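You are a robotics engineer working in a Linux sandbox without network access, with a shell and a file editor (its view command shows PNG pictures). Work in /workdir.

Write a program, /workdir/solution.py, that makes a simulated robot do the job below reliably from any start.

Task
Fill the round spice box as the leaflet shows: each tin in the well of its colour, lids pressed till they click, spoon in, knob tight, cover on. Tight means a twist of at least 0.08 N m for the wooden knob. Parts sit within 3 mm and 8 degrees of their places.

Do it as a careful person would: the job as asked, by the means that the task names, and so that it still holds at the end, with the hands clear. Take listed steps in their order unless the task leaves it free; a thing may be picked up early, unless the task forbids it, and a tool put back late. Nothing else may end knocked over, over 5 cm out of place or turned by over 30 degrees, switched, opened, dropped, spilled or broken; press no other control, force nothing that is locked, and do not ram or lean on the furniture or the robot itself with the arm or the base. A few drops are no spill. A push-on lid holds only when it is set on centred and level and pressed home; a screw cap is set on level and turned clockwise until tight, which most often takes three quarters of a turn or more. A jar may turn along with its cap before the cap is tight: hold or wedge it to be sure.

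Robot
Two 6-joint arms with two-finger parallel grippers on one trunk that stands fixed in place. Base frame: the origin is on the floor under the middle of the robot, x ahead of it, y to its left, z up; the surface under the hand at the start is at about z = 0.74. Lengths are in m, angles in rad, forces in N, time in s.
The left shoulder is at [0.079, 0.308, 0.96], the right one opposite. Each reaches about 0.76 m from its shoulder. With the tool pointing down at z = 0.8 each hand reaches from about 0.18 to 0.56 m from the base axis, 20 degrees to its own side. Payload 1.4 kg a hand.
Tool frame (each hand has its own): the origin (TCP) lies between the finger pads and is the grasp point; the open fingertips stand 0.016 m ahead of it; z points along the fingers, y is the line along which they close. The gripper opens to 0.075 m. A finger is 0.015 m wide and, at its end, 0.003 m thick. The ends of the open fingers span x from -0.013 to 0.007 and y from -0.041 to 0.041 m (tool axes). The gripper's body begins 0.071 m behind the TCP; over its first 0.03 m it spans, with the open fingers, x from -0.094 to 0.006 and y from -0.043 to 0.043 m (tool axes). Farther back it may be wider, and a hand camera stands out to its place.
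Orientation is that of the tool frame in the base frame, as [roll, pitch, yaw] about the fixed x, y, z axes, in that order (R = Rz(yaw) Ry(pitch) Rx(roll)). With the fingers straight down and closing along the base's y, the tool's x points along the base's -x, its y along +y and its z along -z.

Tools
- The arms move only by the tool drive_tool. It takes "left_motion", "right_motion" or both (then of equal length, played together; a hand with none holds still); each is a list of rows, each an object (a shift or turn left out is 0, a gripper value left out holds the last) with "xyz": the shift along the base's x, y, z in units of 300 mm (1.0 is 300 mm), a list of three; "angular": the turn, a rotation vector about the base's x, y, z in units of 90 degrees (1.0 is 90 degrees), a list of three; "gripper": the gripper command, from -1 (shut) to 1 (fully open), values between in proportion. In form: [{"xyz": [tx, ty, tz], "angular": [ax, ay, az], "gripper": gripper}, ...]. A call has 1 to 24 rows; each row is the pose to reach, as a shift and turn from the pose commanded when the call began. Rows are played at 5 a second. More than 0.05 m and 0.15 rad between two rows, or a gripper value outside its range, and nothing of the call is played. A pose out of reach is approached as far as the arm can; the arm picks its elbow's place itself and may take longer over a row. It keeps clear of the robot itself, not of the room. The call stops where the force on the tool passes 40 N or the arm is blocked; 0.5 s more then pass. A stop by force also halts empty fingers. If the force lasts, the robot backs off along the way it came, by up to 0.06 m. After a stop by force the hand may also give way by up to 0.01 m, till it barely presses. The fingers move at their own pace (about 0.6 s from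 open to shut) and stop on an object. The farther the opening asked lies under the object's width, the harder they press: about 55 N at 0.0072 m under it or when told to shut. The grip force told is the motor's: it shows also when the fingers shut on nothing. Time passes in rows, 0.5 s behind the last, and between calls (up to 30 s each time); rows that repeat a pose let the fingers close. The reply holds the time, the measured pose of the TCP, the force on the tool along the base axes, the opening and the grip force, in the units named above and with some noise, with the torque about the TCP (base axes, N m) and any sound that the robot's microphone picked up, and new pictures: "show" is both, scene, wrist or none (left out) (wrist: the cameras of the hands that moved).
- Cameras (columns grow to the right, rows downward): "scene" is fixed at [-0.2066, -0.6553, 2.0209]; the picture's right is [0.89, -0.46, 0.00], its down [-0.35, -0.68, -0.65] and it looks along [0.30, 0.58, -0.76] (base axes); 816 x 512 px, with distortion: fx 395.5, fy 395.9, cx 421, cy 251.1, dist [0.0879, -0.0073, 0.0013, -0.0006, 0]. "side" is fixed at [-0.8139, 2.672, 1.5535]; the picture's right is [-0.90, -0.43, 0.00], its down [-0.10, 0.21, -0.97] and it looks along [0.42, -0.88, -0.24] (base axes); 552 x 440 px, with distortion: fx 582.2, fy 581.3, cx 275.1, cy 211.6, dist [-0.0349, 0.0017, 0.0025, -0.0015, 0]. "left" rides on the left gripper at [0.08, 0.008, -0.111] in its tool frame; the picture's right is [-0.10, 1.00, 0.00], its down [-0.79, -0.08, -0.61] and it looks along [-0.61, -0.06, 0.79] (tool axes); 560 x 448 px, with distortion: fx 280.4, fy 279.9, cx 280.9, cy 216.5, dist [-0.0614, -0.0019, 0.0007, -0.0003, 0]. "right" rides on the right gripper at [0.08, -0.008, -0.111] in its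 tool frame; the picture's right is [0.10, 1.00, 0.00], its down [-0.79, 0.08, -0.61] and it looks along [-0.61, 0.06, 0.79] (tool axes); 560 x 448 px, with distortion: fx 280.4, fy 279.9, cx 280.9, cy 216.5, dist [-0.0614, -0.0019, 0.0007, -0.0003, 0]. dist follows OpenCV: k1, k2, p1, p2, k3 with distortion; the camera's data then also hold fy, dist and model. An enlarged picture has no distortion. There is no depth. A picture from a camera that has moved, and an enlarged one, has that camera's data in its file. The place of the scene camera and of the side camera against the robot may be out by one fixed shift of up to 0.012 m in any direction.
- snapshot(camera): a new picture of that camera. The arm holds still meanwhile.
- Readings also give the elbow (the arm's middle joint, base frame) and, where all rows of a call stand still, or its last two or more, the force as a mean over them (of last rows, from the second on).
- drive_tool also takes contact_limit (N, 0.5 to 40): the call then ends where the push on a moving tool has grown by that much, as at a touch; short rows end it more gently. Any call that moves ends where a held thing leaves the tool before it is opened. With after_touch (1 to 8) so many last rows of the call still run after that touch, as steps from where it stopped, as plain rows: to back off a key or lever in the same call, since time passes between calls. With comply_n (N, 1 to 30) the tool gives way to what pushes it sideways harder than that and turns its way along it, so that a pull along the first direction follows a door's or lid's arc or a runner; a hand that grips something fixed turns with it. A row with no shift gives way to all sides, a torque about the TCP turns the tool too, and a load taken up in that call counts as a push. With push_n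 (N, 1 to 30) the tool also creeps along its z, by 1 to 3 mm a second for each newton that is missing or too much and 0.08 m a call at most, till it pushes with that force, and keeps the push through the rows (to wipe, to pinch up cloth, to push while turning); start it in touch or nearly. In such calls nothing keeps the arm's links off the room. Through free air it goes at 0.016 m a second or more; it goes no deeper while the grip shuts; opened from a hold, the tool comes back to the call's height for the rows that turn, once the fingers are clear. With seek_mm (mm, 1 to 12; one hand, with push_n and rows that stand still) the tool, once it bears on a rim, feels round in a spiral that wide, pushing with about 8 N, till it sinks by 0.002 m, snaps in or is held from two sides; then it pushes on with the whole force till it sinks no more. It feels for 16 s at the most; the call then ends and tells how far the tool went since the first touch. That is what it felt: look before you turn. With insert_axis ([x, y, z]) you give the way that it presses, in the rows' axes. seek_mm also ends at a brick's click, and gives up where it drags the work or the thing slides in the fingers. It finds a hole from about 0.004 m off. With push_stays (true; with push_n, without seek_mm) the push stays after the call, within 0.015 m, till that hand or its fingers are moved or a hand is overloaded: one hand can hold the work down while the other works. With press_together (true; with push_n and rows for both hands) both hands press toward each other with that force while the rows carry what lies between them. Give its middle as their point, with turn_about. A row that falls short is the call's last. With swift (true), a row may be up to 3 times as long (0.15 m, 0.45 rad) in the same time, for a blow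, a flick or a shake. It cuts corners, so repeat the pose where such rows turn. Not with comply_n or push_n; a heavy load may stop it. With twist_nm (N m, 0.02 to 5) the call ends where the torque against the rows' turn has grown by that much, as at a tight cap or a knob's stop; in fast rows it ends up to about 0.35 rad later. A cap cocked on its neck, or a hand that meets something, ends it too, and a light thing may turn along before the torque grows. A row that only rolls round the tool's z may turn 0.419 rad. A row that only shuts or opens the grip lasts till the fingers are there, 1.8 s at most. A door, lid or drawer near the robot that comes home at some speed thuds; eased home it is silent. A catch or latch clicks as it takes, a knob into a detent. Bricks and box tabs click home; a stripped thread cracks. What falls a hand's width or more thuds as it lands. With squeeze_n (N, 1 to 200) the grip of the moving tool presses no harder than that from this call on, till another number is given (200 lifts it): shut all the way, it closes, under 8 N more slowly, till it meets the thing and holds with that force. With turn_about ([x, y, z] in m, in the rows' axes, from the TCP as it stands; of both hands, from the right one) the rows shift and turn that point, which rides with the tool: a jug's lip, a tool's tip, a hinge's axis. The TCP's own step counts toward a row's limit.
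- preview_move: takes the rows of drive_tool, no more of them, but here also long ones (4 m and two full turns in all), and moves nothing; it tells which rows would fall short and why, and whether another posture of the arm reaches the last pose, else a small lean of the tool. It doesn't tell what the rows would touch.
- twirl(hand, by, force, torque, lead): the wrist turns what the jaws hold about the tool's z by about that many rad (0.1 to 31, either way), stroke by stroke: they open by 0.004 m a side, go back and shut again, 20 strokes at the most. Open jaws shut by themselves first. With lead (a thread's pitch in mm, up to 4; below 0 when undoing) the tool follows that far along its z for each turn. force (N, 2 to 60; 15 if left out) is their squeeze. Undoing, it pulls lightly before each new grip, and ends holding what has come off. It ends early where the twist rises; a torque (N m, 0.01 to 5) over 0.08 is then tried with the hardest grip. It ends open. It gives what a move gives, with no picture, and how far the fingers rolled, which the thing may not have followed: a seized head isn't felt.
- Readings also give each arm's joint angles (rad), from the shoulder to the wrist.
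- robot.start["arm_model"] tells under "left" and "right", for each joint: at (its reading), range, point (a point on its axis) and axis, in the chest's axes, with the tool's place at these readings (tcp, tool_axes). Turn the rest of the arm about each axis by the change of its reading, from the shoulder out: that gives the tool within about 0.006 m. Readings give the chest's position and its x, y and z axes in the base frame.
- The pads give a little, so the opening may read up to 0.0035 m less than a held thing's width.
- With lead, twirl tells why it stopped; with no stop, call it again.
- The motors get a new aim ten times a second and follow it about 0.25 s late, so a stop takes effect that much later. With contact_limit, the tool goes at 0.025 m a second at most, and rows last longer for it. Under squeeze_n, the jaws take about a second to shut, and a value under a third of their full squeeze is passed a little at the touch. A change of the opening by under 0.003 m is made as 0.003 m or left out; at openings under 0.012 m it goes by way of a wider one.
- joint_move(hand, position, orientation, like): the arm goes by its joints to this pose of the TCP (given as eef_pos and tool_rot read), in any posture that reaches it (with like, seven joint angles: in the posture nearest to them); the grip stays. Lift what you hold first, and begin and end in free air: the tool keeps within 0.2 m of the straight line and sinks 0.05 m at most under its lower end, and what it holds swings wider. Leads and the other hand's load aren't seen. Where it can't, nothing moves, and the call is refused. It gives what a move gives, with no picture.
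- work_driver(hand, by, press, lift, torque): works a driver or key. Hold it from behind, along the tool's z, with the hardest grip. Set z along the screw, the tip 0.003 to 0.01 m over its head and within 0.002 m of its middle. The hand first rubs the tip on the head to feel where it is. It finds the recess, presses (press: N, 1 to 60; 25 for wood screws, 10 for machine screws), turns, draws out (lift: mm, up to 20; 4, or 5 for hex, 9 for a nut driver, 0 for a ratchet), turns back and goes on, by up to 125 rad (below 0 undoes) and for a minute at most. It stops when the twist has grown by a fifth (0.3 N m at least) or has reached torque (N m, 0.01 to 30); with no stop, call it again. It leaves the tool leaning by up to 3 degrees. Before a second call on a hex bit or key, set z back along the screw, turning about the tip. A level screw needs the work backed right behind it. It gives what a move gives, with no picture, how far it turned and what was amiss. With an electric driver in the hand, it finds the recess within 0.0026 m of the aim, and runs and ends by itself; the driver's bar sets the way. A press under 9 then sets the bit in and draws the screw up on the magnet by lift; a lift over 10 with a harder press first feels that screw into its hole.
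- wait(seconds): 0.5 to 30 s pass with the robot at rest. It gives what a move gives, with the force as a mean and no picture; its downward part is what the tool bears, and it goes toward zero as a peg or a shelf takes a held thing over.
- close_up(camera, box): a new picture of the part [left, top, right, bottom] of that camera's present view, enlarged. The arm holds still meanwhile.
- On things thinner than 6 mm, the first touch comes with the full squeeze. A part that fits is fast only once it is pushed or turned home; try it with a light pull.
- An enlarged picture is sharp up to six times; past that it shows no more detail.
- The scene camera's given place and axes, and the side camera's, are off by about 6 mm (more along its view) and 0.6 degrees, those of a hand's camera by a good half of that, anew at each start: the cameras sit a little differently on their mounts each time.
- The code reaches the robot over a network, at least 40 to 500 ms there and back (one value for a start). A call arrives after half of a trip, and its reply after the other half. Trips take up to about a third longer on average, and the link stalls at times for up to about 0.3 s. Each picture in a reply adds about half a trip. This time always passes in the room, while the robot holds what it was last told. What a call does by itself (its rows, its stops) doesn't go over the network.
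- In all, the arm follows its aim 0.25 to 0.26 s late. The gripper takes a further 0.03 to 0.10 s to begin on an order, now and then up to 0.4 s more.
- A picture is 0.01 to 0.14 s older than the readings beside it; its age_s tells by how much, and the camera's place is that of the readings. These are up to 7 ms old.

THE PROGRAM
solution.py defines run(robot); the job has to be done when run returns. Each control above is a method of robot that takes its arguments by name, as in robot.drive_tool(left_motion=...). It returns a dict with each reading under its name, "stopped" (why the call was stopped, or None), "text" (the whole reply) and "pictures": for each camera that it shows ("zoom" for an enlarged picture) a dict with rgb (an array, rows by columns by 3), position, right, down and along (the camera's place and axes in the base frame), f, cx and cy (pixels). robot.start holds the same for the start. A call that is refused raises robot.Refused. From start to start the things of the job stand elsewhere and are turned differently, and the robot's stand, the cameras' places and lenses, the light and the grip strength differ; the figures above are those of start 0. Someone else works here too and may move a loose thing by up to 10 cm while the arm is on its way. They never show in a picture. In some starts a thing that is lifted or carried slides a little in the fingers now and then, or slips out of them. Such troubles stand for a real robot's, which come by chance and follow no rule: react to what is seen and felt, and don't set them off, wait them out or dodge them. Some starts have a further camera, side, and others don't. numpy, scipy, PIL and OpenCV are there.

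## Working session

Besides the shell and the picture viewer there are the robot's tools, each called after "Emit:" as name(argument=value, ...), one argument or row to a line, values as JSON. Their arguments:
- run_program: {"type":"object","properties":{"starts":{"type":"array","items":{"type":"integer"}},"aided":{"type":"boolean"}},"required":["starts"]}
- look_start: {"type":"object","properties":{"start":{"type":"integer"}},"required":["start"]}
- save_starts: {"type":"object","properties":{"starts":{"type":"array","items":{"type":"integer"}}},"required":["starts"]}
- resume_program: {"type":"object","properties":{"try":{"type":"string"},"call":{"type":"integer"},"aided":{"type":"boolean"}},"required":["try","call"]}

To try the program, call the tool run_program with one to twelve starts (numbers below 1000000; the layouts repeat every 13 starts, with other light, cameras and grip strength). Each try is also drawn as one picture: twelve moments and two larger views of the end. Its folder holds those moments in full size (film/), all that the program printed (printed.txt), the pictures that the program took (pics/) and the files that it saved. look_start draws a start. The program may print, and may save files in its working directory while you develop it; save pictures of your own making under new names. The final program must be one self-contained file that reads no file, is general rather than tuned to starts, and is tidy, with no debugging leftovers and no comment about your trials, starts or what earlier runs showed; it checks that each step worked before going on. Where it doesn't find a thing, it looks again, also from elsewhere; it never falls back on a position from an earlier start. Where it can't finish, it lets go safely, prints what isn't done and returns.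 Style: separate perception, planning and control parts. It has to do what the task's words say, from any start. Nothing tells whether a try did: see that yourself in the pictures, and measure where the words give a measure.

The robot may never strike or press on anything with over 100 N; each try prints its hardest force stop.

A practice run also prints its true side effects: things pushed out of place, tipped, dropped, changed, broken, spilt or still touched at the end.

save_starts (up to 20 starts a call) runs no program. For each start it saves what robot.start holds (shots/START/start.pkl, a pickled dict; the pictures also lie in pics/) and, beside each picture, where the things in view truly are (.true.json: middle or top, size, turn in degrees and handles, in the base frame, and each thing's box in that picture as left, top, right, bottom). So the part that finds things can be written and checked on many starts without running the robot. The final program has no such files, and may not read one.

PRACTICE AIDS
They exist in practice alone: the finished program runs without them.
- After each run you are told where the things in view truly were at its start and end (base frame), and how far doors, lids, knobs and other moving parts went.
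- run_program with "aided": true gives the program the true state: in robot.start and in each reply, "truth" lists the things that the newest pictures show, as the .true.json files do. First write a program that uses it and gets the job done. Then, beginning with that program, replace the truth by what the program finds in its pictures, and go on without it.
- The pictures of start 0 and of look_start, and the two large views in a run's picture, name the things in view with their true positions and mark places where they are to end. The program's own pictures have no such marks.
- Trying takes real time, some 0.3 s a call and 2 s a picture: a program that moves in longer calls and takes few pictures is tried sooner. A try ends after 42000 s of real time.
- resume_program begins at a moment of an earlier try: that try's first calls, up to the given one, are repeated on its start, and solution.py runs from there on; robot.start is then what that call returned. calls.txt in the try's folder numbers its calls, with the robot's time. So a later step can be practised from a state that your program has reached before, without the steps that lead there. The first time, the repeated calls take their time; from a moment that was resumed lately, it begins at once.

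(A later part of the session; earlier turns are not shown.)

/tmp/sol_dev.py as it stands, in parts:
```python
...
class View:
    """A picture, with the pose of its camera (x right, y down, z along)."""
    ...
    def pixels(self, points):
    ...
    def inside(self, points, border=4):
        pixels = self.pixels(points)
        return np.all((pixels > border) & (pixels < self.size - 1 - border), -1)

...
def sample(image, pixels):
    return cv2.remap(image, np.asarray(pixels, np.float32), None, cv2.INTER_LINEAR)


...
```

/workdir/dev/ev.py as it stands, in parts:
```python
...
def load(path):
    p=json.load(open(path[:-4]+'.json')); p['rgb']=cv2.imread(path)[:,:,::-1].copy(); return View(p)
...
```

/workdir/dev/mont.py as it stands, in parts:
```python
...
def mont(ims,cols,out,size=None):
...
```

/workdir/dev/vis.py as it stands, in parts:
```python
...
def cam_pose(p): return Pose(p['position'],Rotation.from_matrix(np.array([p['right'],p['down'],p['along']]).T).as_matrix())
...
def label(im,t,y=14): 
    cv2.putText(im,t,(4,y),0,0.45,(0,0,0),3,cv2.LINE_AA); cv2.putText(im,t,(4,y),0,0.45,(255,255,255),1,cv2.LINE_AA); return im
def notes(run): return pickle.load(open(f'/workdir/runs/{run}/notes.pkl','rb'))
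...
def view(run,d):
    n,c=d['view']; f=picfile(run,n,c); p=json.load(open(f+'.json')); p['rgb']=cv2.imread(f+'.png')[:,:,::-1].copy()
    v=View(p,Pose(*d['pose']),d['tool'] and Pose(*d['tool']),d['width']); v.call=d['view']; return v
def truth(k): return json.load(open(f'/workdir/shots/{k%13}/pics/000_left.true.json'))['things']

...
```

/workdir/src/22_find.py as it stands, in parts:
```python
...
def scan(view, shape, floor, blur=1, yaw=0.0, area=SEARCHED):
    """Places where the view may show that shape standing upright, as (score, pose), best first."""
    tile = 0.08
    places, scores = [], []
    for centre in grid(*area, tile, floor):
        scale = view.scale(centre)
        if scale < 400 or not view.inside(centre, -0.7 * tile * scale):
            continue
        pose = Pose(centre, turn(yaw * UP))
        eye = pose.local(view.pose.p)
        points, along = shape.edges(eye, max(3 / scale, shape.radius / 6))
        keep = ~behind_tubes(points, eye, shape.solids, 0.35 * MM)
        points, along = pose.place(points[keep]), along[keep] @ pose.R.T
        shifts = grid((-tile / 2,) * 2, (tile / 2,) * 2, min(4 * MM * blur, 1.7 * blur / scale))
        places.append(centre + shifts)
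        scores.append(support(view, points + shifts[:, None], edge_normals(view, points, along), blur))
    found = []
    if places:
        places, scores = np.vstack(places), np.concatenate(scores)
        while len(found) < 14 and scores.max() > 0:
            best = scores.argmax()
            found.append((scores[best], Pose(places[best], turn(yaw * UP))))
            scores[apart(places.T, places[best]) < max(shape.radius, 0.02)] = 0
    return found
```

```bash
cd /workdir && cat src/30_plan.py src/40_arm.py
```

```text
# ======================================================================================
# Planning
# ======================================================================================

class Trouble(Exception):
    """A step did not work."""


class Scene:
    """What is known of the counter."""

    def __init__(self):
        self.floor = COUNTER
        self.things = []
        self.leaflet = np.zeros((0, 6))
        self.views = []

    def of(self, shape):
        return [thing for thing in self.things if thing.shape is shape]

    def without(self, *left_out):
        return [thing for thing in self.things if thing not in left_out]

    def obstacles(self, *left_out):
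        tubes = [thing.tubes(thing.shape.bulk) for thing in self.without(*left_out)]
        return Obstacles(np.vstack([self.leaflet, *tubes]), self.floor)


class Obstacles:
    """Upright tubes on the counter, the counter and the robot's own stand."""

    def __init__(self, tubes, floor):
        self.tubes, self.floor = tubes, floor

    def gaps(self, points):
        x, y, z = points.T
        stand = np.maximum.reduce([x - STAND_FRONT, np.abs(y) - STAND_SIDE, z - STAND_TOP])
        gaps = np.minimum(z - self.floor, stand)
        low = np.flatnonzero(z < self.tubes[:, 5].max(initial=0) + 0.03)
        if len(low):
            middle = points[low].mean(0)
            span = apart(points[low].T, middle).max() + 0.03
            near = self.tubes[apart(self.tubes.T, middle) < span + self.tubes[:, 3]]
            radius = np.hypot(x[low, None] - near[:, 0], y[low, None] - near[:, 1])
            beside = np.maximum(radius - near[:, 3], near[:, 2] - radius)
            gaps[low] = np.minimum(gaps[low], np.maximum(beside, z[low, None] - near[:, 5])
                                   .min(1, initial=1.0))
        return gaps

    def room(self, tool, width, load=None):
        """The least gap to the gripper and its load.  Far from the fingertips, gaps count less."""
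        skin = gripper_skin(round(width, 3))
        room = np.min(self.gaps(tool.place(skin)) - 0.09 * np.maximum(0, -10 * MM - skin[:, 2]))
        return room if load is None else min(room, self.gaps(tool.place(load)).min())


def joint_room(hand, pose):
    """How far (rad) the arm is from its limits at that pose; below zero if it can't get there."""
    q = inverse(hand, pose)
    room = np.minimum(q - JOINT_LOW, JOINT_HIGH - q) - JOINT_RESERVE
    wrist = pose.p - pose.R @ TCP_FROM_WRIST
    return min(room.min(), 10 * (apart(wrist, ARM_BASE[hand]) - 0.09))


def tool_axes(azimuth, tilt):
    """Fingers down, then tilted toward the azimuth, with the camera on the side they come from."""
    return turn(azimuth * UP) @ turn((0, -tilt, 0)) @ DOWN


def sweep(hand, start, goal):
    """Poses on an arc round the arm's base, on which the hand turns the way that its joints allow."""
    ends = []
    for pose in (start, goal):
        offset = pose.p - ARM_BASE[hand]
        course = inverse(hand, pose)[0]
        azimuth = course + wrap(heading(pose.R[:, 1]) - np.pi / 2 - course)
        ends.append((np.array([heading(offset), np.hypot(*offset[:2]), offset[2], azimuth]),
                     Pose(R=turn(-azimuth * UP) @ pose.R)))
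    (a, lean_a), (b, lean_b) = ends
    count = 2 + int(np.abs((b - a) * (25, 50, 50, 6)).sum())
    poses = []
    for share in np.linspace(0, 1, count):
        course, radius, z, azimuth = a + share * (b - a)
        poses.append(Pose(ARM_BASE[hand] + radius * level(course) + z * UP,
                          turn(azimuth * UP) @ lean_a.toward(lean_b, share).R))
    return poses


def line(start, goal):
    count = 2 + int(np.linalg.norm(goal.p - start.p) / 0.01)
    return [start.toward(goal, share) for share in np.linspace(0, 1, count)]


def route(hand, start, goal, obstacles, width, load=None):
    """The lowest clear way between two poses, as legs: up, across and down."""
    best = None
    for height in min(start.p[2], goal.p[2]) + np.arange(0, 0.22, 0.01):
        first, last = (pose.raised(max(0, height - pose.p[2])) for pose in (start, goal))
        across = sweep(hand, first, last)
        reach = min(joint_room(hand, pose) for pose in across[1:]) + 3 * DEG
        room = min(obstacles.room(pose, width, load) for pose in across)
        merit = min(room - 14 * MM, 0.1 * reach)
        if best is None or merit > best[0]:
            best = merit, room, [line(start, first), across, line(last, goal)]
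        if merit >= 0:
            break
    if best[0] < -9 * MM:
        raise Trouble(f"no clear way for the {hand} arm")
    return [leg for leg in best[2] if np.linalg.norm(leg[0].p - leg[-1].p) > 1e-6
            or not np.allclose(leg[0].R, leg[-1].R)]


def stance(hand, course, radius, height, tilt=0.0, twist=0.0):
    """A tool pose about the arm's base; the course counts outward on the arm's own side."""
    side = np.sign(ARM_BASE[hand][1])
    place = ARM_BASE[hand] * (1, 1, 0) + radius * level(side * course) + height * UP
    return Pose(place, tool_axes(side * (course + twist), tilt))


def viewpoints(hand, target, distances, obstacles, turns=(0, -35, 35, -70, 70), asides=(0,)):
    """Tool poses in reach from which the camera sees the target beyond the fingertips."""
    course = heading(target - ARM_BASE[hand])
    for distance, twist, tilt, aside in product(distances, turns, (10, 0, 20, 30, -12, 40), asides):
        R = tool_axes(course + twist * DEG, tilt * DEG)
        sight = np.array([-0.27, aside, 1.0])
        pose = Pose(target - R @ (LENS + distance * sight / np.linalg.norm(sight)), R)
        if joint_room(hand, pose) > 2 * DEG and obstacles.room(pose, OPEN) > 25 * MM:
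            yield pose


def spread_out(hand, poses, count):
    """Some of the poses whose joint angles differ much, in an order that keeps the way short."""
    joints = np.array([inverse(hand, pose) for pose in poses]) * (1.5, 1, 1, 1, 1.5, 0.6)
    gaps = np.linalg.norm(joints[:, None] - joints, axis=2)
    chosen = [0]
    while len(chosen) < min(count, len(poses)):
        chosen.append(int(gaps[chosen].min(0).argmax()))
    order = [chosen.pop(0)]
    while chosen:
        order.append(chosen.pop(int(gaps[order[-1], chosen].argmin())))
    return [poses[k] for k in order]


def best_nudge(effect, error, ways, free):
    """The joint step that best removes an error, given how surely each joint can be moved.

    effect and error are in units of the tolerance.  A joint that goes on the way it last went
    moves by what it is told; one that turns back has its friction to cross first."""
    best_cost, best = error @ error, np.zeros(6)
    for used in product(*[(False, True) if allowed else (False,) for allowed in free]):
        used = np.array(used)
        if used.any():
            part = effect[:, used]
            step = np.zeros(6)
            step[used] = np.linalg.solve(part.T @ part + np.eye(used.sum()) / (8 * DEG) ** 2,
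                                         part.T @ error)
            doubt = np.where(step * ways > 0, 0.03 * DEG, 0.12 * DEG) * used
            cost = np.sum((error - effect @ step) ** 2) + np.sum((effect * doubt) ** 2)
            if cost < best_cost:
                best_cost, best = cost, step
    return best

# ======================================================================================
# Control
# ======================================================================================

STIFFNESS = np.array([80.0, 80.0, 80.0, 10.0, 10.0, 10.0])      # N m per rad
FRICTION = np.array([0.33, 1.22, 0.88, 0.82, 0.7, 0.68]) * DEG  # how far a joint trails its aim
DROOP = np.array([0.0, 0.1, 0.27, 0.0, 0.0, 0.0]) * DEG
PLAY = np.array([0.18, 0.0, 0.0, 0.0, 0.18, 0.18]) * DEG        # between a motor and its link
STILL = np.array([0.03, 0.03, 0.03, 0.06, 0.08, 0.2]) * DEG     # steps too small to be made


class Stopped(Trouble):
    """The robot ended a move by itself."""


def read_pose(readings, hand):
    return Pose(readings[f"{hand}_eef_pos"],
                Rotation.from_euler("xyz", readings[f"{hand}_tool_rot"]).as_matrix())


def camera_pose(picture):
    axes = np.array([picture["right"], picture["down"], picture["along"]]).T
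    return Pose(picture["position"], Rotation.from_matrix(axes).as_matrix())


class Arm:
    """One arm with its camera.  Poses are true ones: readings with the joints' offsets and play.

    The joints are soft and stick, so each is aimed past its goal by what its friction takes."""

    def __init__(self, robot, hand):
        self.robot, self.hand = robot, hand
        self.readings = robot.start
        self.optics = robot.start["pictures"][hand]
        self.mount = read_pose(robot.start, hand).inverse() @ camera_pose(self.optics)
        self.motors = inverse(hand, read_pose(robot.start, hand))
        self.offsets, self.slack, self.ways = np.zeros((3, 6))
        self.learned = np.zeros((2, 6))
        self.aim = None
        self.weight = 0.0
        self.heard = ""

    @property
    def joints(self):
        return self.motors - self.slack + self.offsets

    @property
    def pose(self):
        return forward(self.hand, self.joints)

    @property
    def width(self):
        return self.readings[f"{self.hand}_gripper_width"]

    # ---- pictures

    def view_of(self, picture):
        return View(picture, self.pose @ self.mount, self.pose, self.width)

    def look(self):
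        return self.view_of(self.robot.snapshot(camera=self.hand)["pictures"][self.hand])

    def look_at(self, points, margin=8 * MM):
        """An enlarged picture of the part of the view that holds these points."""
        whole = self.view_of(self.optics)
        pixels = np.clip(whole.pixels(points), 0, whole.size)
        border = margin * whole.scale(np.mean(points, 0))
        share = np.max((np.ptp(pixels, axis=0) + 2 * border) / whole.size)
        if share > 0.9:
            return self.look()
        size = max(share, 1 / 6) * whole.size
        corner = np.clip((pixels.min(0) + pixels.max(0) - size) / 2, 0, whole.size - size)
        reply = self.robot.close_up(camera=self.hand, box=[int(v) for v in (*corner, *(corner + size))])
        return self.view_of(reply["pictures"]["zoom"])

    # ---- calls

    def absorb(self, reply):
        motors = inverse(self.hand, read_pose(reply, self.hand))
        self.slack = np.clip(self.slack + motors - self.motors, -PLAY, PLAY)
        self.readings, self.motors = reply, motors
        self.heard += " ".join(text for text in reply["text"].splitlines() if "sound" in text)

    def take_over(self):
        """Makes the present pose the commanded one, when the command is no longer known."""
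        self.aim, self.ways = self.motors.copy(), np.zeros(6)
        pose = forward(self.hand, self.aim)
        self.absorb(self.robot.joint_move(
            hand=self.hand, position=pose.p.tolist(),
            orientation=Rotation.from_matrix(pose.R).as_euler("xyz").tolist(),
            like=list(self.readings[f"{self.hand}_joint angles"])))

    def send(self, aims, rest=1, **options):
        """Plays joint aims, one a row, and holds the last for so many rows."""
        aims = list(aims) + [aims[-1]] * rest
        for first in range(0, len(aims), 24):
            origin = forward(self.hand, self.aim)
            poses = [forward(self.hand, aim) for aim in aims[first:first + 24]]
            rows = [{"xyz": ((pose.p - origin.p) / 0.3).tolist(),
                     "angular": (turn_of(pose.R @ origin.R.T) / (np.pi / 2)).tolist()}
                    for pose in poses]
            reply = self.robot.drive_tool(**{f"{self.hand}_motion": rows}, **options)
            self.aim = aims[first:first + 24][-1].copy()
            self.absorb(reply)
            if reply["stopped"] or "out of reach" in reply["text"]:
                note("stopped", self.hand, reply["stopped"], reply["text"])  #D
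                self.aim = None
                raise Stopped(f"the {self.hand} arm stopped: {reply['stopped'] or 'out of reach'}")

    def glide(self, aims, speed, rest=1):
        """Goes through joint aims, gently from and to rest, at no more than the speed."""
        aims = np.array([self.aim, *aims])
        poses = [forward(self.hand, aim) for aim in aims]
        rows = np.cumsum([0] + [max(np.linalg.norm(b.p - a.p) / min(speed / 5, 0.045),
                                    np.linalg.norm(turn_of(b.R @ a.R.T)) / min(speed, 0.135), 1e-6)
                                for a, b in zip(poses, poses[1:])])
        count = math.ceil(rows[-1]) + (2 if rows[-1] > 1.5 else 0)
        pace = np.ones(count)
        pace[[0, -1]] = 0.4
        marks = np.cumsum(pace) / pace.sum() * rows[-1]
        self.send(np.array([np.interp(marks, rows, joint) for joint in aims.T]).T, rest)

    def grip(self, width, squeeze=200):
        if self.aim is None:
            self.take_over()
        rows = [{"gripper": float(np.clip(2 * width / OPEN - 1, -1, 1))}] * 2
        self.absorb(self.robot.drive_tool(**{f"{self.hand}_motion": rows}, squeeze_n=squeeze))

    # ---- moves

    def give(self, motors, force, point=None):
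        """How far a force at a point of the tool bends the joints."""
        point = forward(self.hand, motors).p if point is None else point
        return force @ jacobian(self.hand, motors, point)[:3] / STIFFNESS

    def lead(self, motors, ways):
        """How far the aims have to lie from the joints to move them those ways."""
        reach = apart(forward(self.hand, motors).p, ARM_BASE[self.hand])
        friction = FRICTION + np.eye(6)[1] * 2.5 * DEG * (reach - 0.4)
        return (ways * friction - DROOP + self.give(motors, self.weight * UP)
                + np.where(ways > 0, self.learned[1], self.learned[0]))

    def plan_aims(self, path):
        """The aims that take the joints along a path, and the joints' state at its end."""
        motors, slack, ways, aim = (v.copy() for v in (self.motors, self.slack, self.ways, self.aim))
        run, aims = np.zeros(6), []
        for joints in path:
            step = joints - (motors - slack + self.offsets)
            moving = np.abs(step) > STILL
            turning = moving & (np.sign(step) != ways)
            ways = np.where(moving, np.sign(step), ways)
            slack = np.where(moving, ways * PLAY, slack)
            goal = np.where(moving, joints - self.offsets + slack, motors)
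            lead = self.lead(goal, ways)
            run = np.where(turning, 0, run) + np.abs(goal - motors)
            aim = np.where(moving, goal + lead, aim)
            motors = goal
            aims.append(aim)
        return aims, slack, ways, run

    def follow(self, poses, speed=0.2, rest=1, free=True):
        """Moves along poses.  In free air, it learns the friction from where it comes to rest."""
        if self.aim is None:
            self.take_over()
        aims, slack, ways, run = self.plan_aims([inverse(self.hand, pose) for pose in poses[1:]])
        self.glide(aims, speed, rest)
        self.ways, self.slack = ways, np.where(run > 2 * PLAY + 0.3 * DEG, slack, self.slack)
        note("follow", self.hand, (self.joints - inverse(self.hand, poses[-1])) / DEG, ways, run / DEG, (self.pose.p - poses[-1].p) / MM)  #D
        if free:
            self.learn(run > 0.6 * DEG)

    def learn(self, slid):
        surprise = self.aim - self.motors - self.lead(self.motors, self.ways)
        for joint in np.flatnonzero(slid & (np.abs(surprise) < 1.2 * DEG)):
            self.learned[int(self.ways[joint] > 0), joint] += 0.7 * surprise[joint]

    def move(self, goal, speed=0.1, rest=1, free=True):
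        self.follow(line(self.pose, goal), speed, rest, free)

    def settle(self, goal, point, tolerance, rounds=5):
        """Brings a point of the tool close to where the goal has it.

        tolerance: sideways, in height, in lean and in yaw.  Returns the error in these units."""
        weights = 1 / np.array(tolerance)[[0, 0, 1, 2, 2, 3]]
        for attempt in range(rounds + 1):
            pose = self.pose
            error = weights * np.r_[goal.place(point) - pose.place(point), turn_of(goal.R @ pose.R.T)]
            note("settle", self.hand, error / weights / np.repeat([MM, DEG], 3))  #D
            if attempt == rounds or error @ error < 1:
                break
            effect = weights[:, None] * jacobian(self.hand, self.joints, pose.place(point))
            free = np.minimum(self.motors - JOINT_LOW, JOINT_HIGH - self.motors) > JOINT_RESERVE / 2
            step = best_nudge(effect, error, self.ways, free)
            if not step.any():
                break
            self.nudge(step)
        return np.linalg.norm(error)

    def nudge(self, step):
        """A small step of some joints.  Those that turn back stop a little short."""
        ways = np.where(step != 0, np.sign(step), self.ways)
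        travel = step + (step != 0) * (ways * PLAY - self.slack)
        back = self.motors + travel + self.lead(self.motors, ways) - 0.05 * DEG * ways
        before = self.motors.copy()
        aim = np.where(ways == self.ways, self.aim + travel, back)
        note("nudge", self.hand, travel / DEG, ways != self.ways)  #D
        self.glide([aim], 0.1)
        self.ways = ways
        note("nudged", self.hand, (self.motors - before) / DEG)  #D
        self.learn((self.motors - before) * ways > 0.1 * DEG)
```

```bash
cd /workdir && cat dev/build.py dev/hook.py dev/lib.py dev/vis.py dev/x_survey.py; cat /tmp/t4.py
```

```text
import sys,glob
def source(dev=True):
    out=''
    for f in sorted(glob.glob('/workdir/src/*.py')): out+=open(f).read().rstrip('\n')+'\n\n'
    if not dev: out=''.join(l for l in out.splitlines(True) if not l.rstrip().endswith('#D'))
    return out.rstrip('\n')+'\n'
if __name__=='__main__':
    if sys.argv[1:]==['final']: s=source(False)
    else: s=source()+''.join('\n'+open(f).read() for f in sys.argv[1:])+open('/workdir/dev/hook.py').read()
    compile(s,'solution.py','exec'); open('/workdir/solution.py','w').write(s); print(len(s.splitlines()),'lines')

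import pickle as _pickle, traceback as _traceback, time as _time
NOTES=[]; CALLS=[0]
def note(tag,*a):
    a=[dict(view=x.call,pose=(x.pose.p,x.pose.R),tool=None if x.tool is None else (x.tool.p,x.tool.R),width=x.width) if isinstance(x,View) else
       dict(p=x.p,R=x.R) if isinstance(x,Pose) else dict(p=x.pose.p,R=x.pose.R,match=x.match,count=x.count,error=x.error) if isinstance(x,Fit) else
       dict(shape=x.shape.name,p=x.pose.p,R=x.pose.R,name=x.name,colour=x.colour) if isinstance(x,Thing) else x.copy() if isinstance(x,np.ndarray) else x for x in a]
    NOTES.append((CALLS[0],tag,*a))
_init=View.__init__
def _vinit(self,picture,*a,**k): _init(self,picture,*a,**k); self.call=picture.get('call')
View.__init__=_vinit
class _Rec:
    def __init__(s,robot):
        s._r=robot; s.start=robot.start; s.Refused=robot.Refused
        for k,p in s.start.get('pictures',{}).items(): p['call']=(0,k)
    def __getattr__(s,name):
        f=getattr(s._r,name)
        def call(**k):
            r=f(**k); CALLS[0]+=1
            for c,p in r.get('pictures',{}).items(): p['call']=(CALLS[0],c)
            NOTES.append((CALLS[0],'call',name,k,{a:b for a,b in r.items() if a!='pictures'})); return r
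        return call
_run=globals().get('experiment') or run
def run(robot):
    t=_time.time(); np.set_printoptions(precision=2,suppress=True,linewidth=200)
    try: _run(_Rec(robot))
    except Exception: print(_traceback.format_exc()[-1500:])
    finally:
        _pickle.dump(NOTES,open('notes.pkl','wb')); print('calls',CALLS[0],'real s %.0f cpu %.0f'%(_time.time()-t,_time.process_time()))
import glob,sys,pickle,json,os
sys.path.insert(0,'/workdir/dev')
def source(dev=True):
    out=''
    for f in sorted(glob.glob('/workdir/src/*.py')): out+=open(f).read().rstrip('\n')+'\n\n'
    if not dev: out=''.join(l for l in out.splitlines(True) if not l.rstrip().endswith('#D'))
    return out.rstrip('\n')+'\n'
def note(*a): pass
open('/tmp/sol_dev.py','w').write(source())
exec(compile(source(),'/tmp/sol_dev.py','exec'))
from mont import mont
np.set_printoptions(precision=2,suppress=True,linewidth=200)
from lib import *
def tool_pose(r,h): return Pose(r[h+'_eef_pos'],Rotation.from_euler('xyz',r[h+'_tool_rot']).as_matrix())
def cam_pose(p): return Pose(p['position'],Rotation.from_matrix(np.array([p['right'],p['down'],p['along']]).T).as_matrix())
def bgr(v,g=0.7,k=1): 
    im=(255*(v.rgb[:,:,::-1]/255.)**g).astype('uint8')
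    return im if k==1 else cv2.resize(im,None,fx=k,fy=k,interpolation=cv2.INTER_CUBIC)
def dots(im,v,pts,al,k=1,flip=False):
    if len(pts)==0: return im
    n=edge_normals(v,pts,al); o,c=nearest_edges(v,pts,n,1.5)
    for u,oo,cc in zip(v.pixels(pts),o,c):
        cv2.circle(im,tuple(int(round(16*((a+.5)*k-.5))) for a in u),14,(0,255,0) if abs(oo)<1 and cc>0.4 else (255,0,255),-1,cv2.LINE_AA,4)
    return im
def label(im,t,y=14): 
    cv2.putText(im,t,(4,y),0,0.45,(0,0,0),3,cv2.LINE_AA); cv2.putText(im,t,(4,y),0,0.45,(255,255,255),1,cv2.LINE_AA); return im
def notes(run): return pickle.load(open(f'/workdir/runs/{run}/notes.pkl','rb'))
def P(d): return Pose(d['p'],d['R'])
def view(run,d):
    n,c=d['view']; f=picfile(run,n,c); p=json.load(open(f+'.json')); p['rgb']=cv2.imread(f+'.png')[:,:,::-1].copy()
    v=View(p,Pose(*d['pose']),d['tool'] and Pose(*d['tool']),d['width']); v.call=d['view']; return v
def truth(k): return json.load(open(f'/workdir/shots/{k%13}/pics/000_left.true.json'))['things']

@cache
def picmap(run):
    calls=[n[0] for n in notes(run) if n[1]=='call' and n[2] in('snapshot','close_up')]
    files=sorted((f[:-4] for f in glob.glob(f'/workdir/runs/{run}/pics/*.png') if not os.path.basename(f).startswith('000')),key=lambda f:int(os.path.basename(f).split('_')[0]))
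    if len(files)!=len(calls): print('picture count differs',len(files),len(calls))
    return dict(zip(calls[::-1],files[::-1]))
def picfile(run,n,c): return f'/workdir/runs/{run}/pics/000_{c}' if n==0 else picmap(run)[n]
def experiment(robot):
    scene=Scene(); arms={h:Arm(robot,h) for h in ARM_BASE}; rng=np.random.default_rng(0)
    for h,arm in arms.items():
        note('look',arm.view_of(arm.optics),h,arm.motors-arm.slack)
        for c,r,z,t in [(-40,.22,.98,0),(0,.19,.98,0),(45,.22,.98,0),(50,.40,.98,8),(15,.40,.98,8),(-20,.40,.98,8),(-50,.38,.98,8)]:
            g=stance(h,c*DEG,r,z,t*DEG)
            for leg in route(h,arm.pose,g,scene.obstacles(),OPEN): arm.follow(leg,0.25)
            note('look',arm.look(),h,arm.motors-arm.slack)
        if h=='right':
          for k in range(10):
            g=stance(h,rng.uniform(-45,20)*DEG,rng.uniform(.3,.48),.89,rng.uniform(8,25)*DEG,rng.uniform(-30,30)*DEG)
            for leg in route(h,arm.pose,g,scene.obstacles(),OPEN): arm.follow(leg,0.15)
            g=g.raised(-0.02); arm.move(g,0.05)
            for j in range(2):
                arm.settle(g,np.array([0,0,.04]),(0.3*MM,1*MM,0.7*DEG,4*DEG)); note('end',h)
                g=g.moved(np.r_[rng.normal(size=2)*1.2*MM,0])
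            arm.move(arm.pose.raised(-0.012),0.03)
        for leg in route(h,arm.pose,stance(h,45*DEG,.22,.98),scene.obstacles(),OPEN): arm.follow(leg,0.25)
import sys,time; sys.path.insert(0,'/workdir/dev')
from vis import *
run=sys.argv[1]; N=notes(run); out=[]
for n in [n for n in N if n[1]=='look'][int(sys.argv[2]):int(sys.argv[3])]:
    v=view(run,n[2]); h=n[3]
    b=v.tool.inverse()@v.pose; f=fit_fingers(View(dict(rgb=v.rgb,f=v.focal[0],fy=v.focal[1],cx=v.centre[0],cy=v.centre[1],dist=v.lens),b),v.width)
    v.pose=v.tool@f.pose.inverse()@b
    im=bgr(v,0.8,1.5); im[cv2.resize(v.gripper_mask.astype('uint8'),im.shape[1::-1])>0]//=2; t=time.time(); ts=[]
    for sh,col in((TIN,(0,255,0)),(LID,(255,255,0)),(KNOB,(255,0,255)),(HOLDER,(0,255,255)),(COVER,(0,0,255))):
        for s,p in scan(v,sh,0.743,2 if sh is COVER else 1)[:{TIN:8,LID:7}.get(sh,2)]:
            u=(v.pixels(p.p+sh.height/2*UP)*1.5).astype(int); k=[TIN,LID,KNOB,HOLDER,COVER].index(sh)
            cv2.circle(im,tuple(map(int,u)),2,col,-1); cv2.putText(im,'%d'%(100*s),(int(u[0])+6,int(u[1])-18+11*k),0,0.42,col,1,cv2.LINE_AA)
        ts.append(time.time()-t)
    print(f.pose.p/MM,'%.2f'%f.match,np.array(ts)); out.append(im)
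mont(out,2,'v/a.png')
```

View /workdir/start0/pics/000_scene.png

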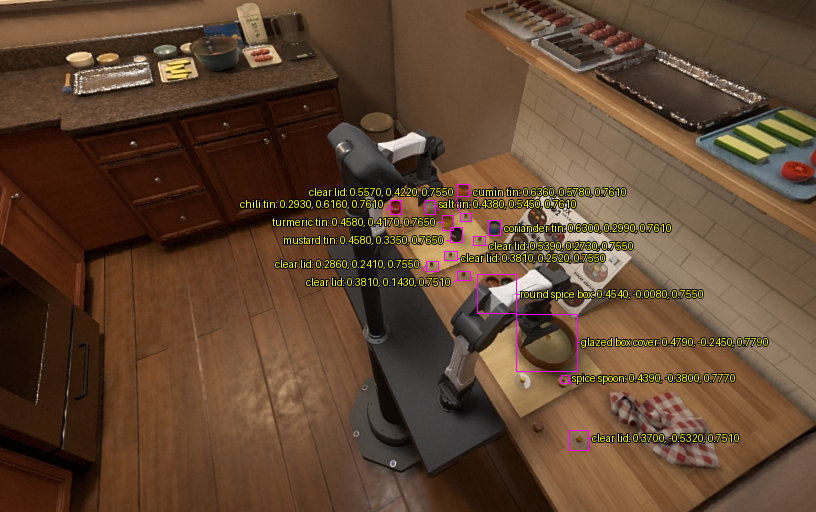

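```bash
cd /workdir && python - <<'E'
import re
s=open('src/22_find.py').read()
s=s.replace("if scale < 400 or not view.inside(centre, -0.7 * tile * scale):","if not 400 < scale < 2500 or not view.inside(centre, -0.7 * tile * scale):")
open('src/22_find.py','w').write(s)
E
python /tmp/t4.py 009_start8 6 10; ls v; cat shots/0/pics/000_left.true.json | head -c 1500
```

```text
[ 6.62  0.57 -1.06] 0.92 [0.46 0.92 1.27 1.56 1.75]
[ 6.59  0.56 -1.1 ] 0.99 [0.38 0.77 1.06 1.29 1.44]
[ 1.51 -1.99  0.47] 0.94 [0.49 0.96 1.31 1.62 1.84]
[ 1.46 -1.96  0.29] 1.00 [0.36 0.69 0.94 1.16 1.31]
a.png
b.png
c.png
sc0.png
sc1.png
sc2.png
{"time_s": 0.0, "things": [{"name": "round spice box", "centre": [0.454, -0.008, 0.755], "size": [0.19, 0.19, 0.03], "yaw": -90.0, "tilt": 0, "foot_top_z": [0.74, 0.77], "box": [-24, 152, 98, 256]}, {"name": "turmeric tin", "centre": [0.458, 0.417, 0.765], "size": [0.05, 0.05, 0.042], "yaw": -90.0, "tilt": 0, "foot_top_z": [0.744, 0.786], "box": [277, 188, 312, 232]}, {"name": "chili tin", "centre": [0.293, 0.616, 0.761], "size": [0.05, 0.05, 0.042], "yaw": -34.0, "tilt": 0, "foot_top_z": [0.74, 0.782], "box": [438, 59, 503, 117]}, {"name": "salt tin", "centre": [0.438, 0.545, 0.761], "size": [0.05, 0.05, 0.042], "yaw": 90.0, "tilt": 0, "foot_top_z": [0.74, 0.782], "box": [365, 173, 407, 216]}, {"name": "mint tin", "centre": [0.264, -0.064, 0.761], "size": [0.05, 0.05, 0.042], "yaw": -48.0, "tilt": 0, "foot_top_z": [0.74, 0.782]}, {"name": "cumin tin", "centre": [0.636, 0.578, 0.761], "size": [0.05, 0.05, 0.042], "yaw": 43.0, "tilt": 0, "foot_top_z": [0.74, 0.782]}, {"name": "mustard tin", "centre": [0.458, 0.335, 0.765], "size": [0.05, 0.05, 0.042], "yaw": -90.0, "tilt": 0, "foot_top_z": [0.744, 0.786], "box": [219, 190, 257, 233]}, {"name": "coriander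 tin", "centre": [0.63, 0.299, 0.761], "size": [0.05, 0.05, 0.042], "yaw": 61.0, "tilt": 0, "foot_top_z": [0.74, 0.782], "box": [218, 266, 249, 300]}, {"name": "spice spoon", "centre": [0.439, -0.38, 0.777], "size": [0.016, 0.009, 0.059], "yaw": -90.0, "tilt": 0, "foot_top_z": [0.748, 0.807]}, {"name": "glazed box cover", "cent
```

View /workdir/v/a.png

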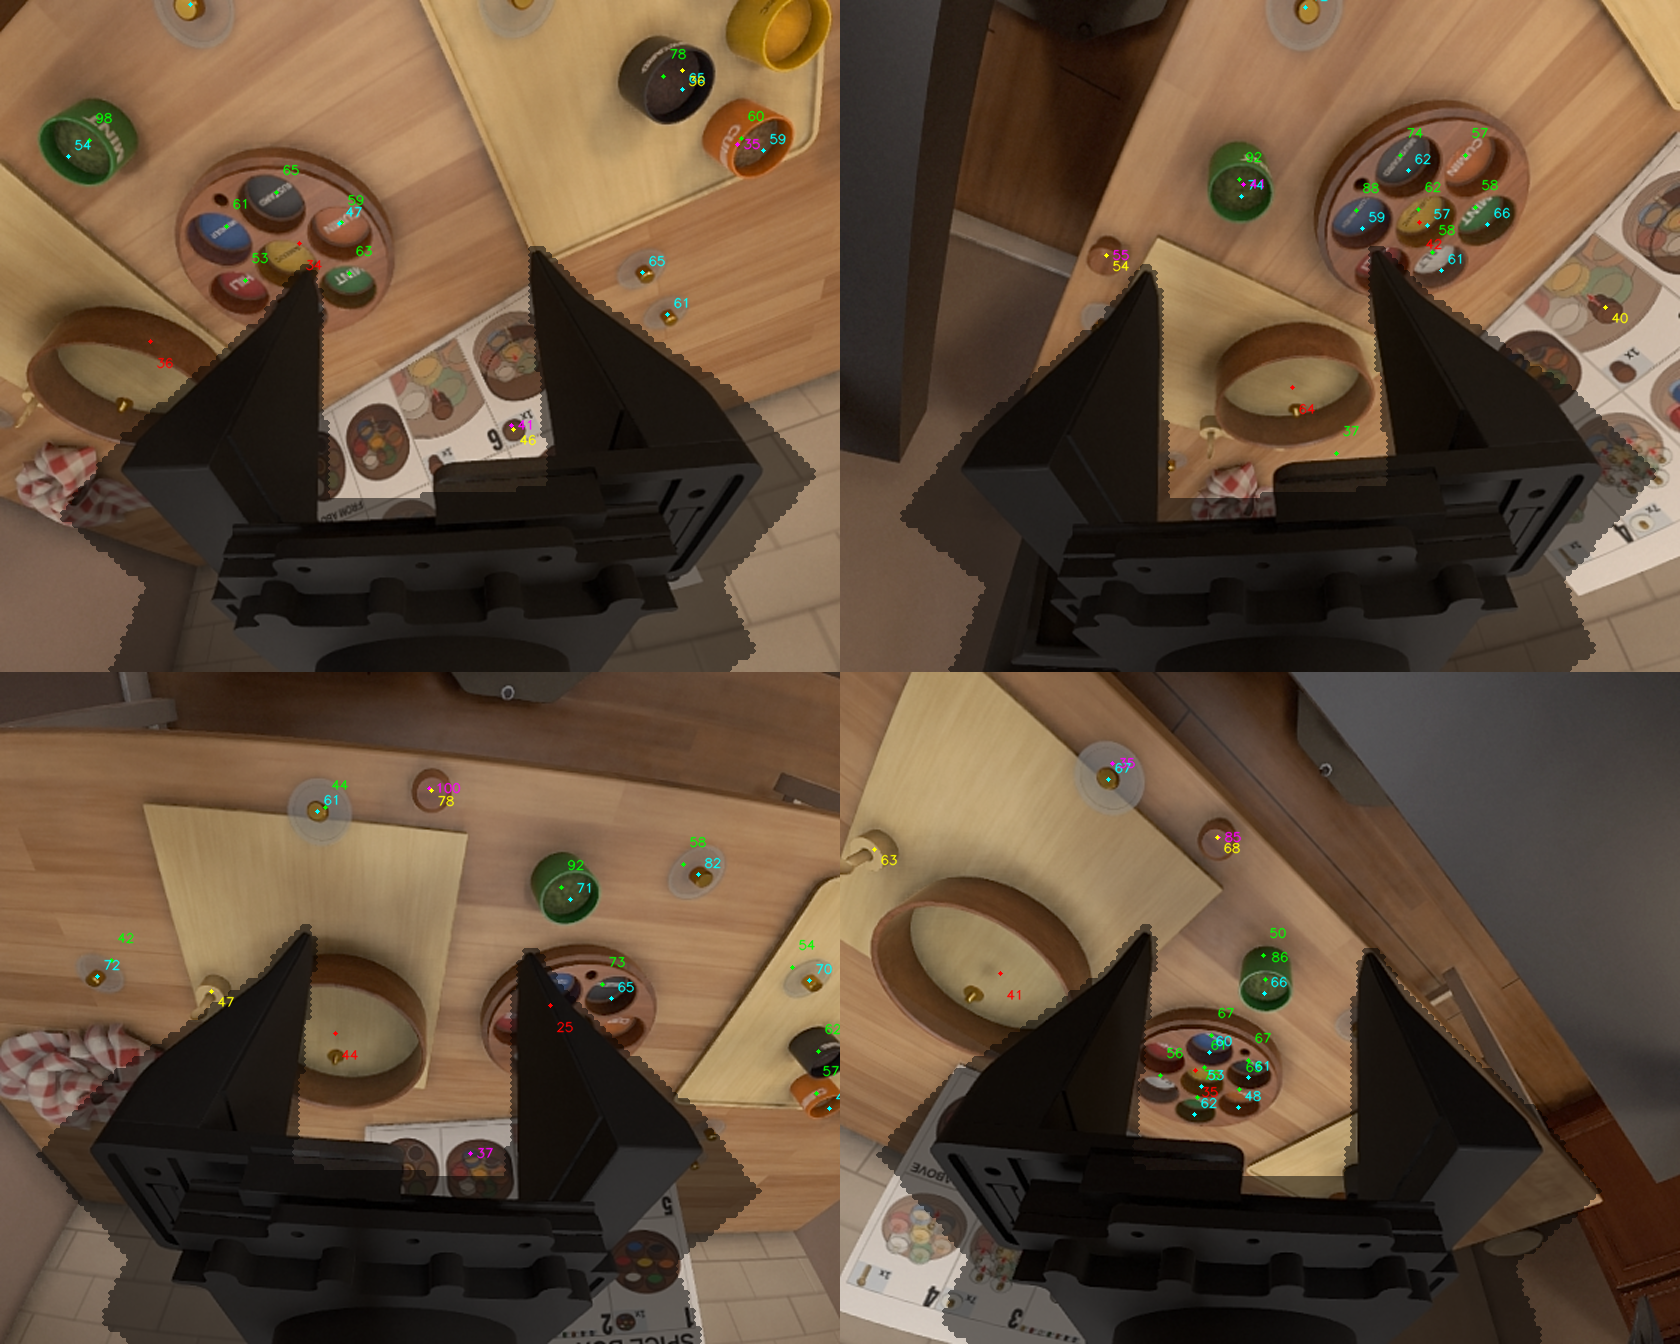

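```bash
cd /workdir && cat dev/map.py; cat dev/mont.py; python - <<'E'
import sys; sys.path.insert(0,'dev')
from vis import *
out=[]
for k in range(13):
    s=pickle.load(open(f'shots/{k}/start.pkl','rb')); p=s['pictures']['scene']; v=View(p,cam_pose(p))
    X,Y=np.meshgrid(np.arange(1.1,0.1,-0.004),np.arange(0.8,-0.8,-0.004),indexing='ij')
    im=sample(v.rgb,v.pixels(np.stack([X,Y,0*X+0.74],-1)))[:,:,::-1].copy()
    for t in truth(k):
        c=t['centre']; cv2.circle(im,(int((0.8-c[1])/0.004),int((1.1-c[0])/0.004)),int(t['size'][0]/2/0.004),(0,255,0) if 'tin' in t['name'] else (255,255,0),1)
    out.append(label(im,f"{k} chest {s['chest position'][2]:.3f} box z {truth(k)[0]['foot_top_z'][0]}"))
mont(out,4,'v/a.png')
E
```

```text
import numpy as np,json,cv2,sys
sys.path.insert(0,'dev'); from mont import mont
COL=dict(turmeric=(0,200,230),chili=(30,30,200),salt=(200,200,200),mint=(60,160,40),cumin=(20,110,230),mustard=(30,30,30),coriander=(200,90,30))
ims=[]
for s in range(13):
    T=json.load(open(f'shots/{s}/pics/000_scene.true.json'))['things']
    S=290; im=np.full((250,420,3),255,np.uint8)
    P=lambda x,y:(int(220-y*S),int(250-x*S))
    for by in (0.3,-0.3):
        for r in (0.49,0.64): cv2.circle(im,P(0.06,by),int(r*S),(220,220,220),1)
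        cv2.circle(im,P(0.06,by),4,(0,0,0),-1)
    for t in T:
        c=t['centre']; n=t['name'].split()[0]
        cv2.circle(im,P(*c[:2]),max(2,int(t['size'][0]/2*S)),COL.get(n,(0,0,0)),-1 if n in COL else 1)
    cv2.putText(im,str(s),(5,20),0,0.7,(0,0,0),2); cv2.rectangle(im,(0,0),(419,249),(0,0,0))
    ims.append(im)
    far=[(t['name'],t['centre']) for t in T if t['size'][0]<0.1 and not 0.2<min(np.hypot(t['centre'][0]-0.06,t['centre'][1]-y) for y in(.3,-.3))<0.6]
    print(s,far)
mont(ims,4,'v/a.png')
import sys,cv2,numpy as np
def mont(ims,cols,out,size=None):
    ims=[cv2.imread(i) if isinstance(i,str) else i for i in ims]
    if size: ims=[cv2.resize(i,size,interpolation=cv2.INTER_AREA if size[0]<i.shape[1] else cv2.INTER_CUBIC) for i in ims]
    h=max(i.shape[0] for i in ims); w=max(i.shape[1] for i in ims)
    rows=(len(ims)+cols-1)//cols
    M=np.zeros((rows*h,cols*w,3),np.uint8)
    for k,i in enumerate(ims):
        M[(k//cols)*h:(k//cols)*h+i.shape[0],(k%cols)*w:(k%cols)*w+i.shape[1]]=i
    cv2.imwrite(out,M)
if __name__=='__main__':
    mont(sys.argv[3:],int(sys.argv[1]),sys.argv[2])
```

View /workdir/v/a.png

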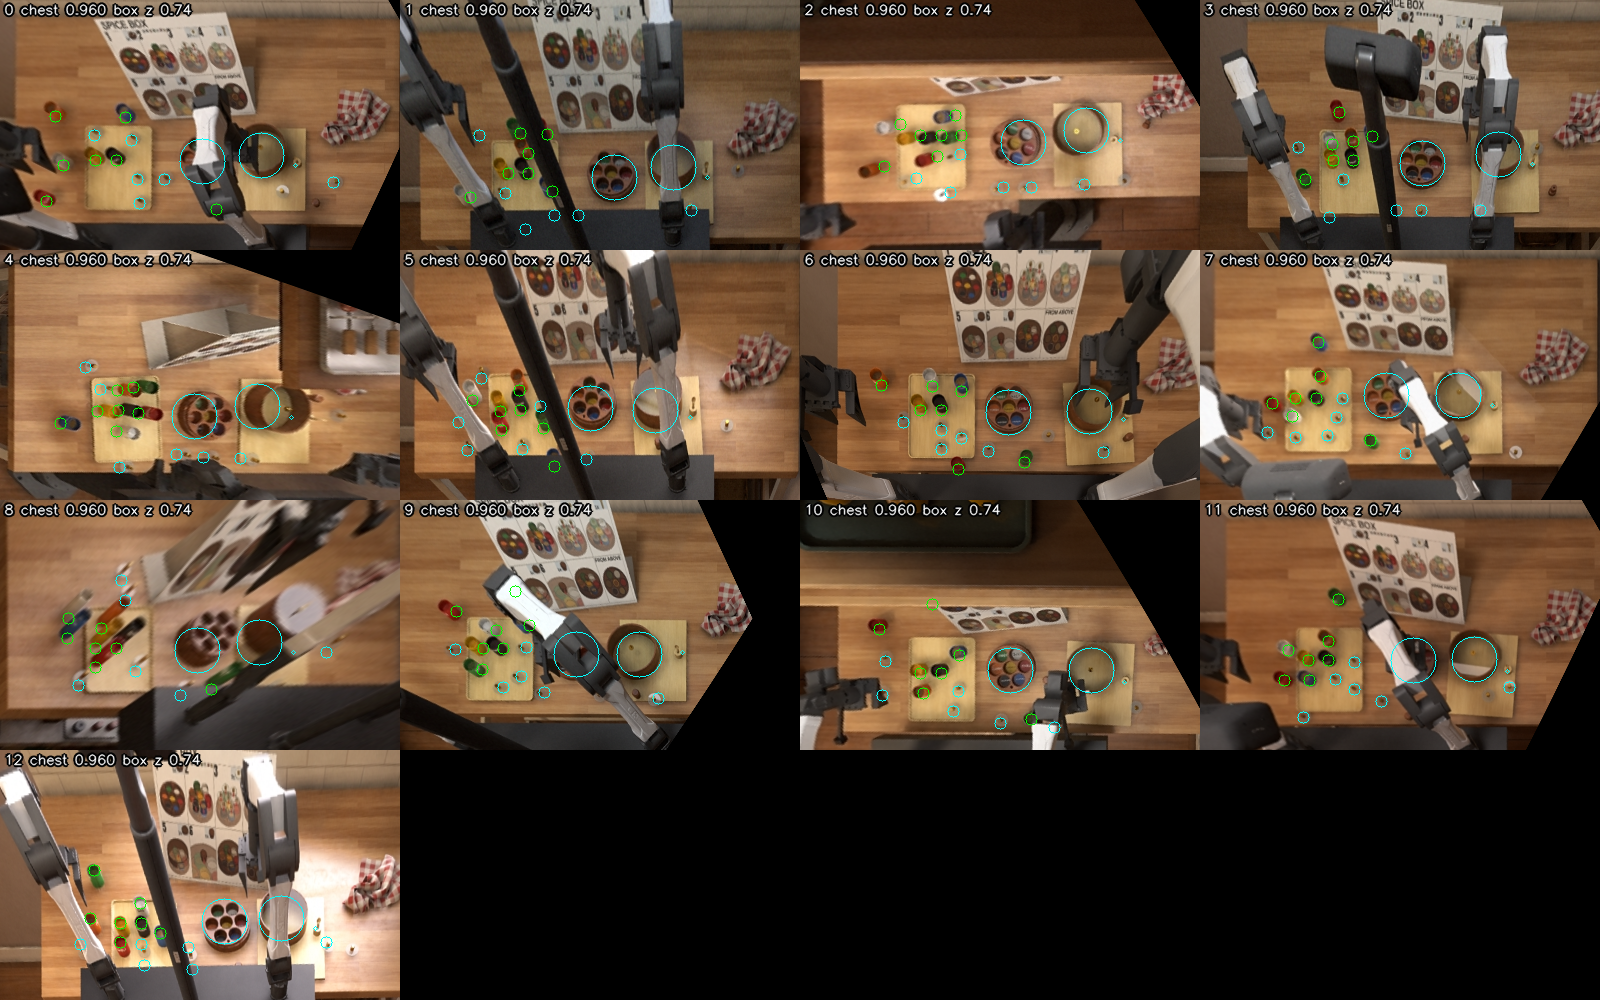

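```bash
cd /workdir && cat dev/cal.py; python - <<'E'
import sys; sys.path.insert(0,'dev')
from vis import *
N=notes('009_start8')
c=[n for n in N if n[1]=='call' and n[2]=='drive_tool'][0]
print(c[4]['text']); print(c[4].keys())
s=pickle.load(open('shots/0/start.pkl','rb')); print(s.keys()); print(s['text'][:1500])
E
```

```text
from boxfit import *
from scipy.optimize import least_squares
st=pickle.load(open('shots/0/start.pkl','rb'))
L=pickle.load(open('runs/005_start0/log.pkl','rb'))
for k in(0,1): print([l for l in L[k][1]['text'].split('\n') if not l.startswith(('left','chest'))], L[k][1]['stopped'])
D=pickle.load(open('dev/plant.pkl','rb'))
np.set_printoptions(precision=2,suppress=True,linewidth=200)
for h in('right','left'):
    C=Chain(st,h); E=[d for d in D if d['h']==h]
    sg=np.zeros(6); prev=E[0]['q']; pl=prev.copy()
    for d in E:
        pl=np.clip(pl,d['q']-np.radians(.2),d['q']+np.radians(.2)); d['sg']=(d['q']-pl)/np.radians(.2)
    E=[d for k,d in enumerate(E) if d['tag']=='pose' or k%6==0][1:]
    def pred(x,d):
        p,R,Jm=C.fk(d['q'],True)
        # readings are a little noisy: camera mount in the tool frame from the joints
        g=np.array([0,Jm[2,1],Jm[2,2],Jm[2,3],Jm[2,4],0])
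        p2,R2=C.fk(d['q']+x[:6]+x[12:18]*d['sg']+x[18:24]*g)
        dR=R2@Rot.from_rotvec(x[9:12]).as_matrix()@R.T
        return p2+R2@(R.T@(d['vo']-p)+x[6:9]),dR@d['vR']
    def res(x,mask):
        out=[]
        for d in E:
            o,Rc=pred(x,d); t=d['Rc'].T@(np.array([0.454,-0.008,0.7685])-d['oc'])
            out+=list((o+Rc@t-[0.454,-0.008,0.7685])/0.0005)+list(Rot.from_matrix(Rc@d['Rc'].T).as_rotvec()/0.003)
        return np.r_[out,x/mask]
    for name,m in(('off',[.03]*6+[.003]*3+[.006]*3+[1e-7]*12),('+play',[.03]*6+[.003]*3+[.006]*3+[.005]*6+[1e-7]*6),('+sag',[.03]*6+[.003]*3+[.006]*3+[.005]*6+[.05]*6)):
        s=least_squares(res,np.zeros(24),args=(np.array(m),),x_scale=np.array(m)); r=s.fun[:-24].reshape(-1,6); x=s.x
        print(h,name,'mm',r[:,:3].std(0)*.5,'deg',np.degrees(r[:,3:].std(0)*.003),'off',np.degrees(x[:6]),'cam',x[6:9]*1e3,np.degrees(x[9:12]),'play',np.degrees(x[12:18]),'sag',np.degrees(x[18:24]))
time_s: 3.8
left_eef_pos: [0.2266, 0.1539, 0.9803]
left_tool_rot: [-3.124, 0.007, 2.445]
left_contact_force: [4.6, -2.2, 2.4]
left_moment: [0.03, 0.05, -0.03]
left_gripper_width: 0.0749
left_gripper_force: 0.1
left_joint angles: [0.705, -0.031, 0.0, 1.855, 1.311, 1.553, 0.009]
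left_elbow: [0.069, 0.292, 1.224]
right_eef_pos: [0.2847, -0.1728, 0.9922]
right_tool_rot: [3.133, -0.007, -3.136]
right_contact_force: [0.0, -0.1, 0.5]
right_moment: [0.01, 0.03, -0.06]
right_gripper_width: 0.0749
right_gripper_force: 0.1
right_joint angles: [0.438, 0.098, 0.0, 1.676, 1.37, 1.56, 0.431]
right_elbow: [0.102, -0.281, 1.223]
left joints allow a turn about the tool's z of: [2.094, -2.094]
chest position: [0.0, 0.0, 0.9599]
chest axes: [[1.0, 0.0, 0.0], [0.0, 1.0, 0.0], [0.0, 0.0, 1.0]]
dict_keys(['stopped', 'text', 'time_s', 'left_eef_pos', 'left_tool_rot', 'left_contact_force', 'left_moment', 'left_gripper_width', 'left_gripper_force', 'left_joint angles', 'left_elbow', 'right_eef_pos', 'right_tool_rot', 'right_contact_force', 'right_moment', 'right_gripper_width', 'right_gripper_force', 'right_joint angles', 'right_elbow', "left joints allow a turn about the tool's z of", 'chest position', 'chest axes'])
dict_keys(['stopped', 'text', 'time_s', 'left_eef_pos', 'left_tool_rot', 'left_contact_force', 'left_moment', 'left_gripper_width', 'left_gripper_force', 'left_joint angles', 'left_elbow', 'right_eef_pos', 'right_tool_rot', 'right_contact_force', 'right_moment', 'right_gripper_width', 'right_gripper_force', 'right_joint angles', 'right_elbow', 'chest position', 'chest axes', 'pictures', 'arm_model'])
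time_s: 0.0
left_eef_pos: [0.294, 0.4149, 0.9819]
left_tool_rot: [3.135, -0.01, -3.129]
left_contact_force: [0.3, -0.2, 1.1]
left_moment: [0.0, -0.01, 0.01]
left_gripper_width: 0.0749
left_gripper_force: 0.0
left_joint angles: [-0.387, 0.115, 0.0, 1.698, 1.335, 1.581, -0.375]
left_elbow: [0.107, 0.3191, 1.2221]
right_eef_pos: [0.3063, -0.2482, 0.9608]
right_tool_rot: [3.134, -0.002, -3.135]
right_contact_force: [0.3, 0.0, -1.3]
right_moment: [-0.01, -0.05, -0.01]
right_gripper_width: 0.0749
right_gripper_force: 0.1
right_joint angles: [0.173, 0.089, 0.0, 1.81, 1.243, 1.564, 0.168]
right_elbow: [0.1031, -0.2919, 1.2231]
chest position: [-0.0001, -0.0001, 0.96]
chest axes: [[1.0, 0.0004, 0.0], [-0.0004, 1.0, 0.0], [0.0, 0.0, 1.0]]
```

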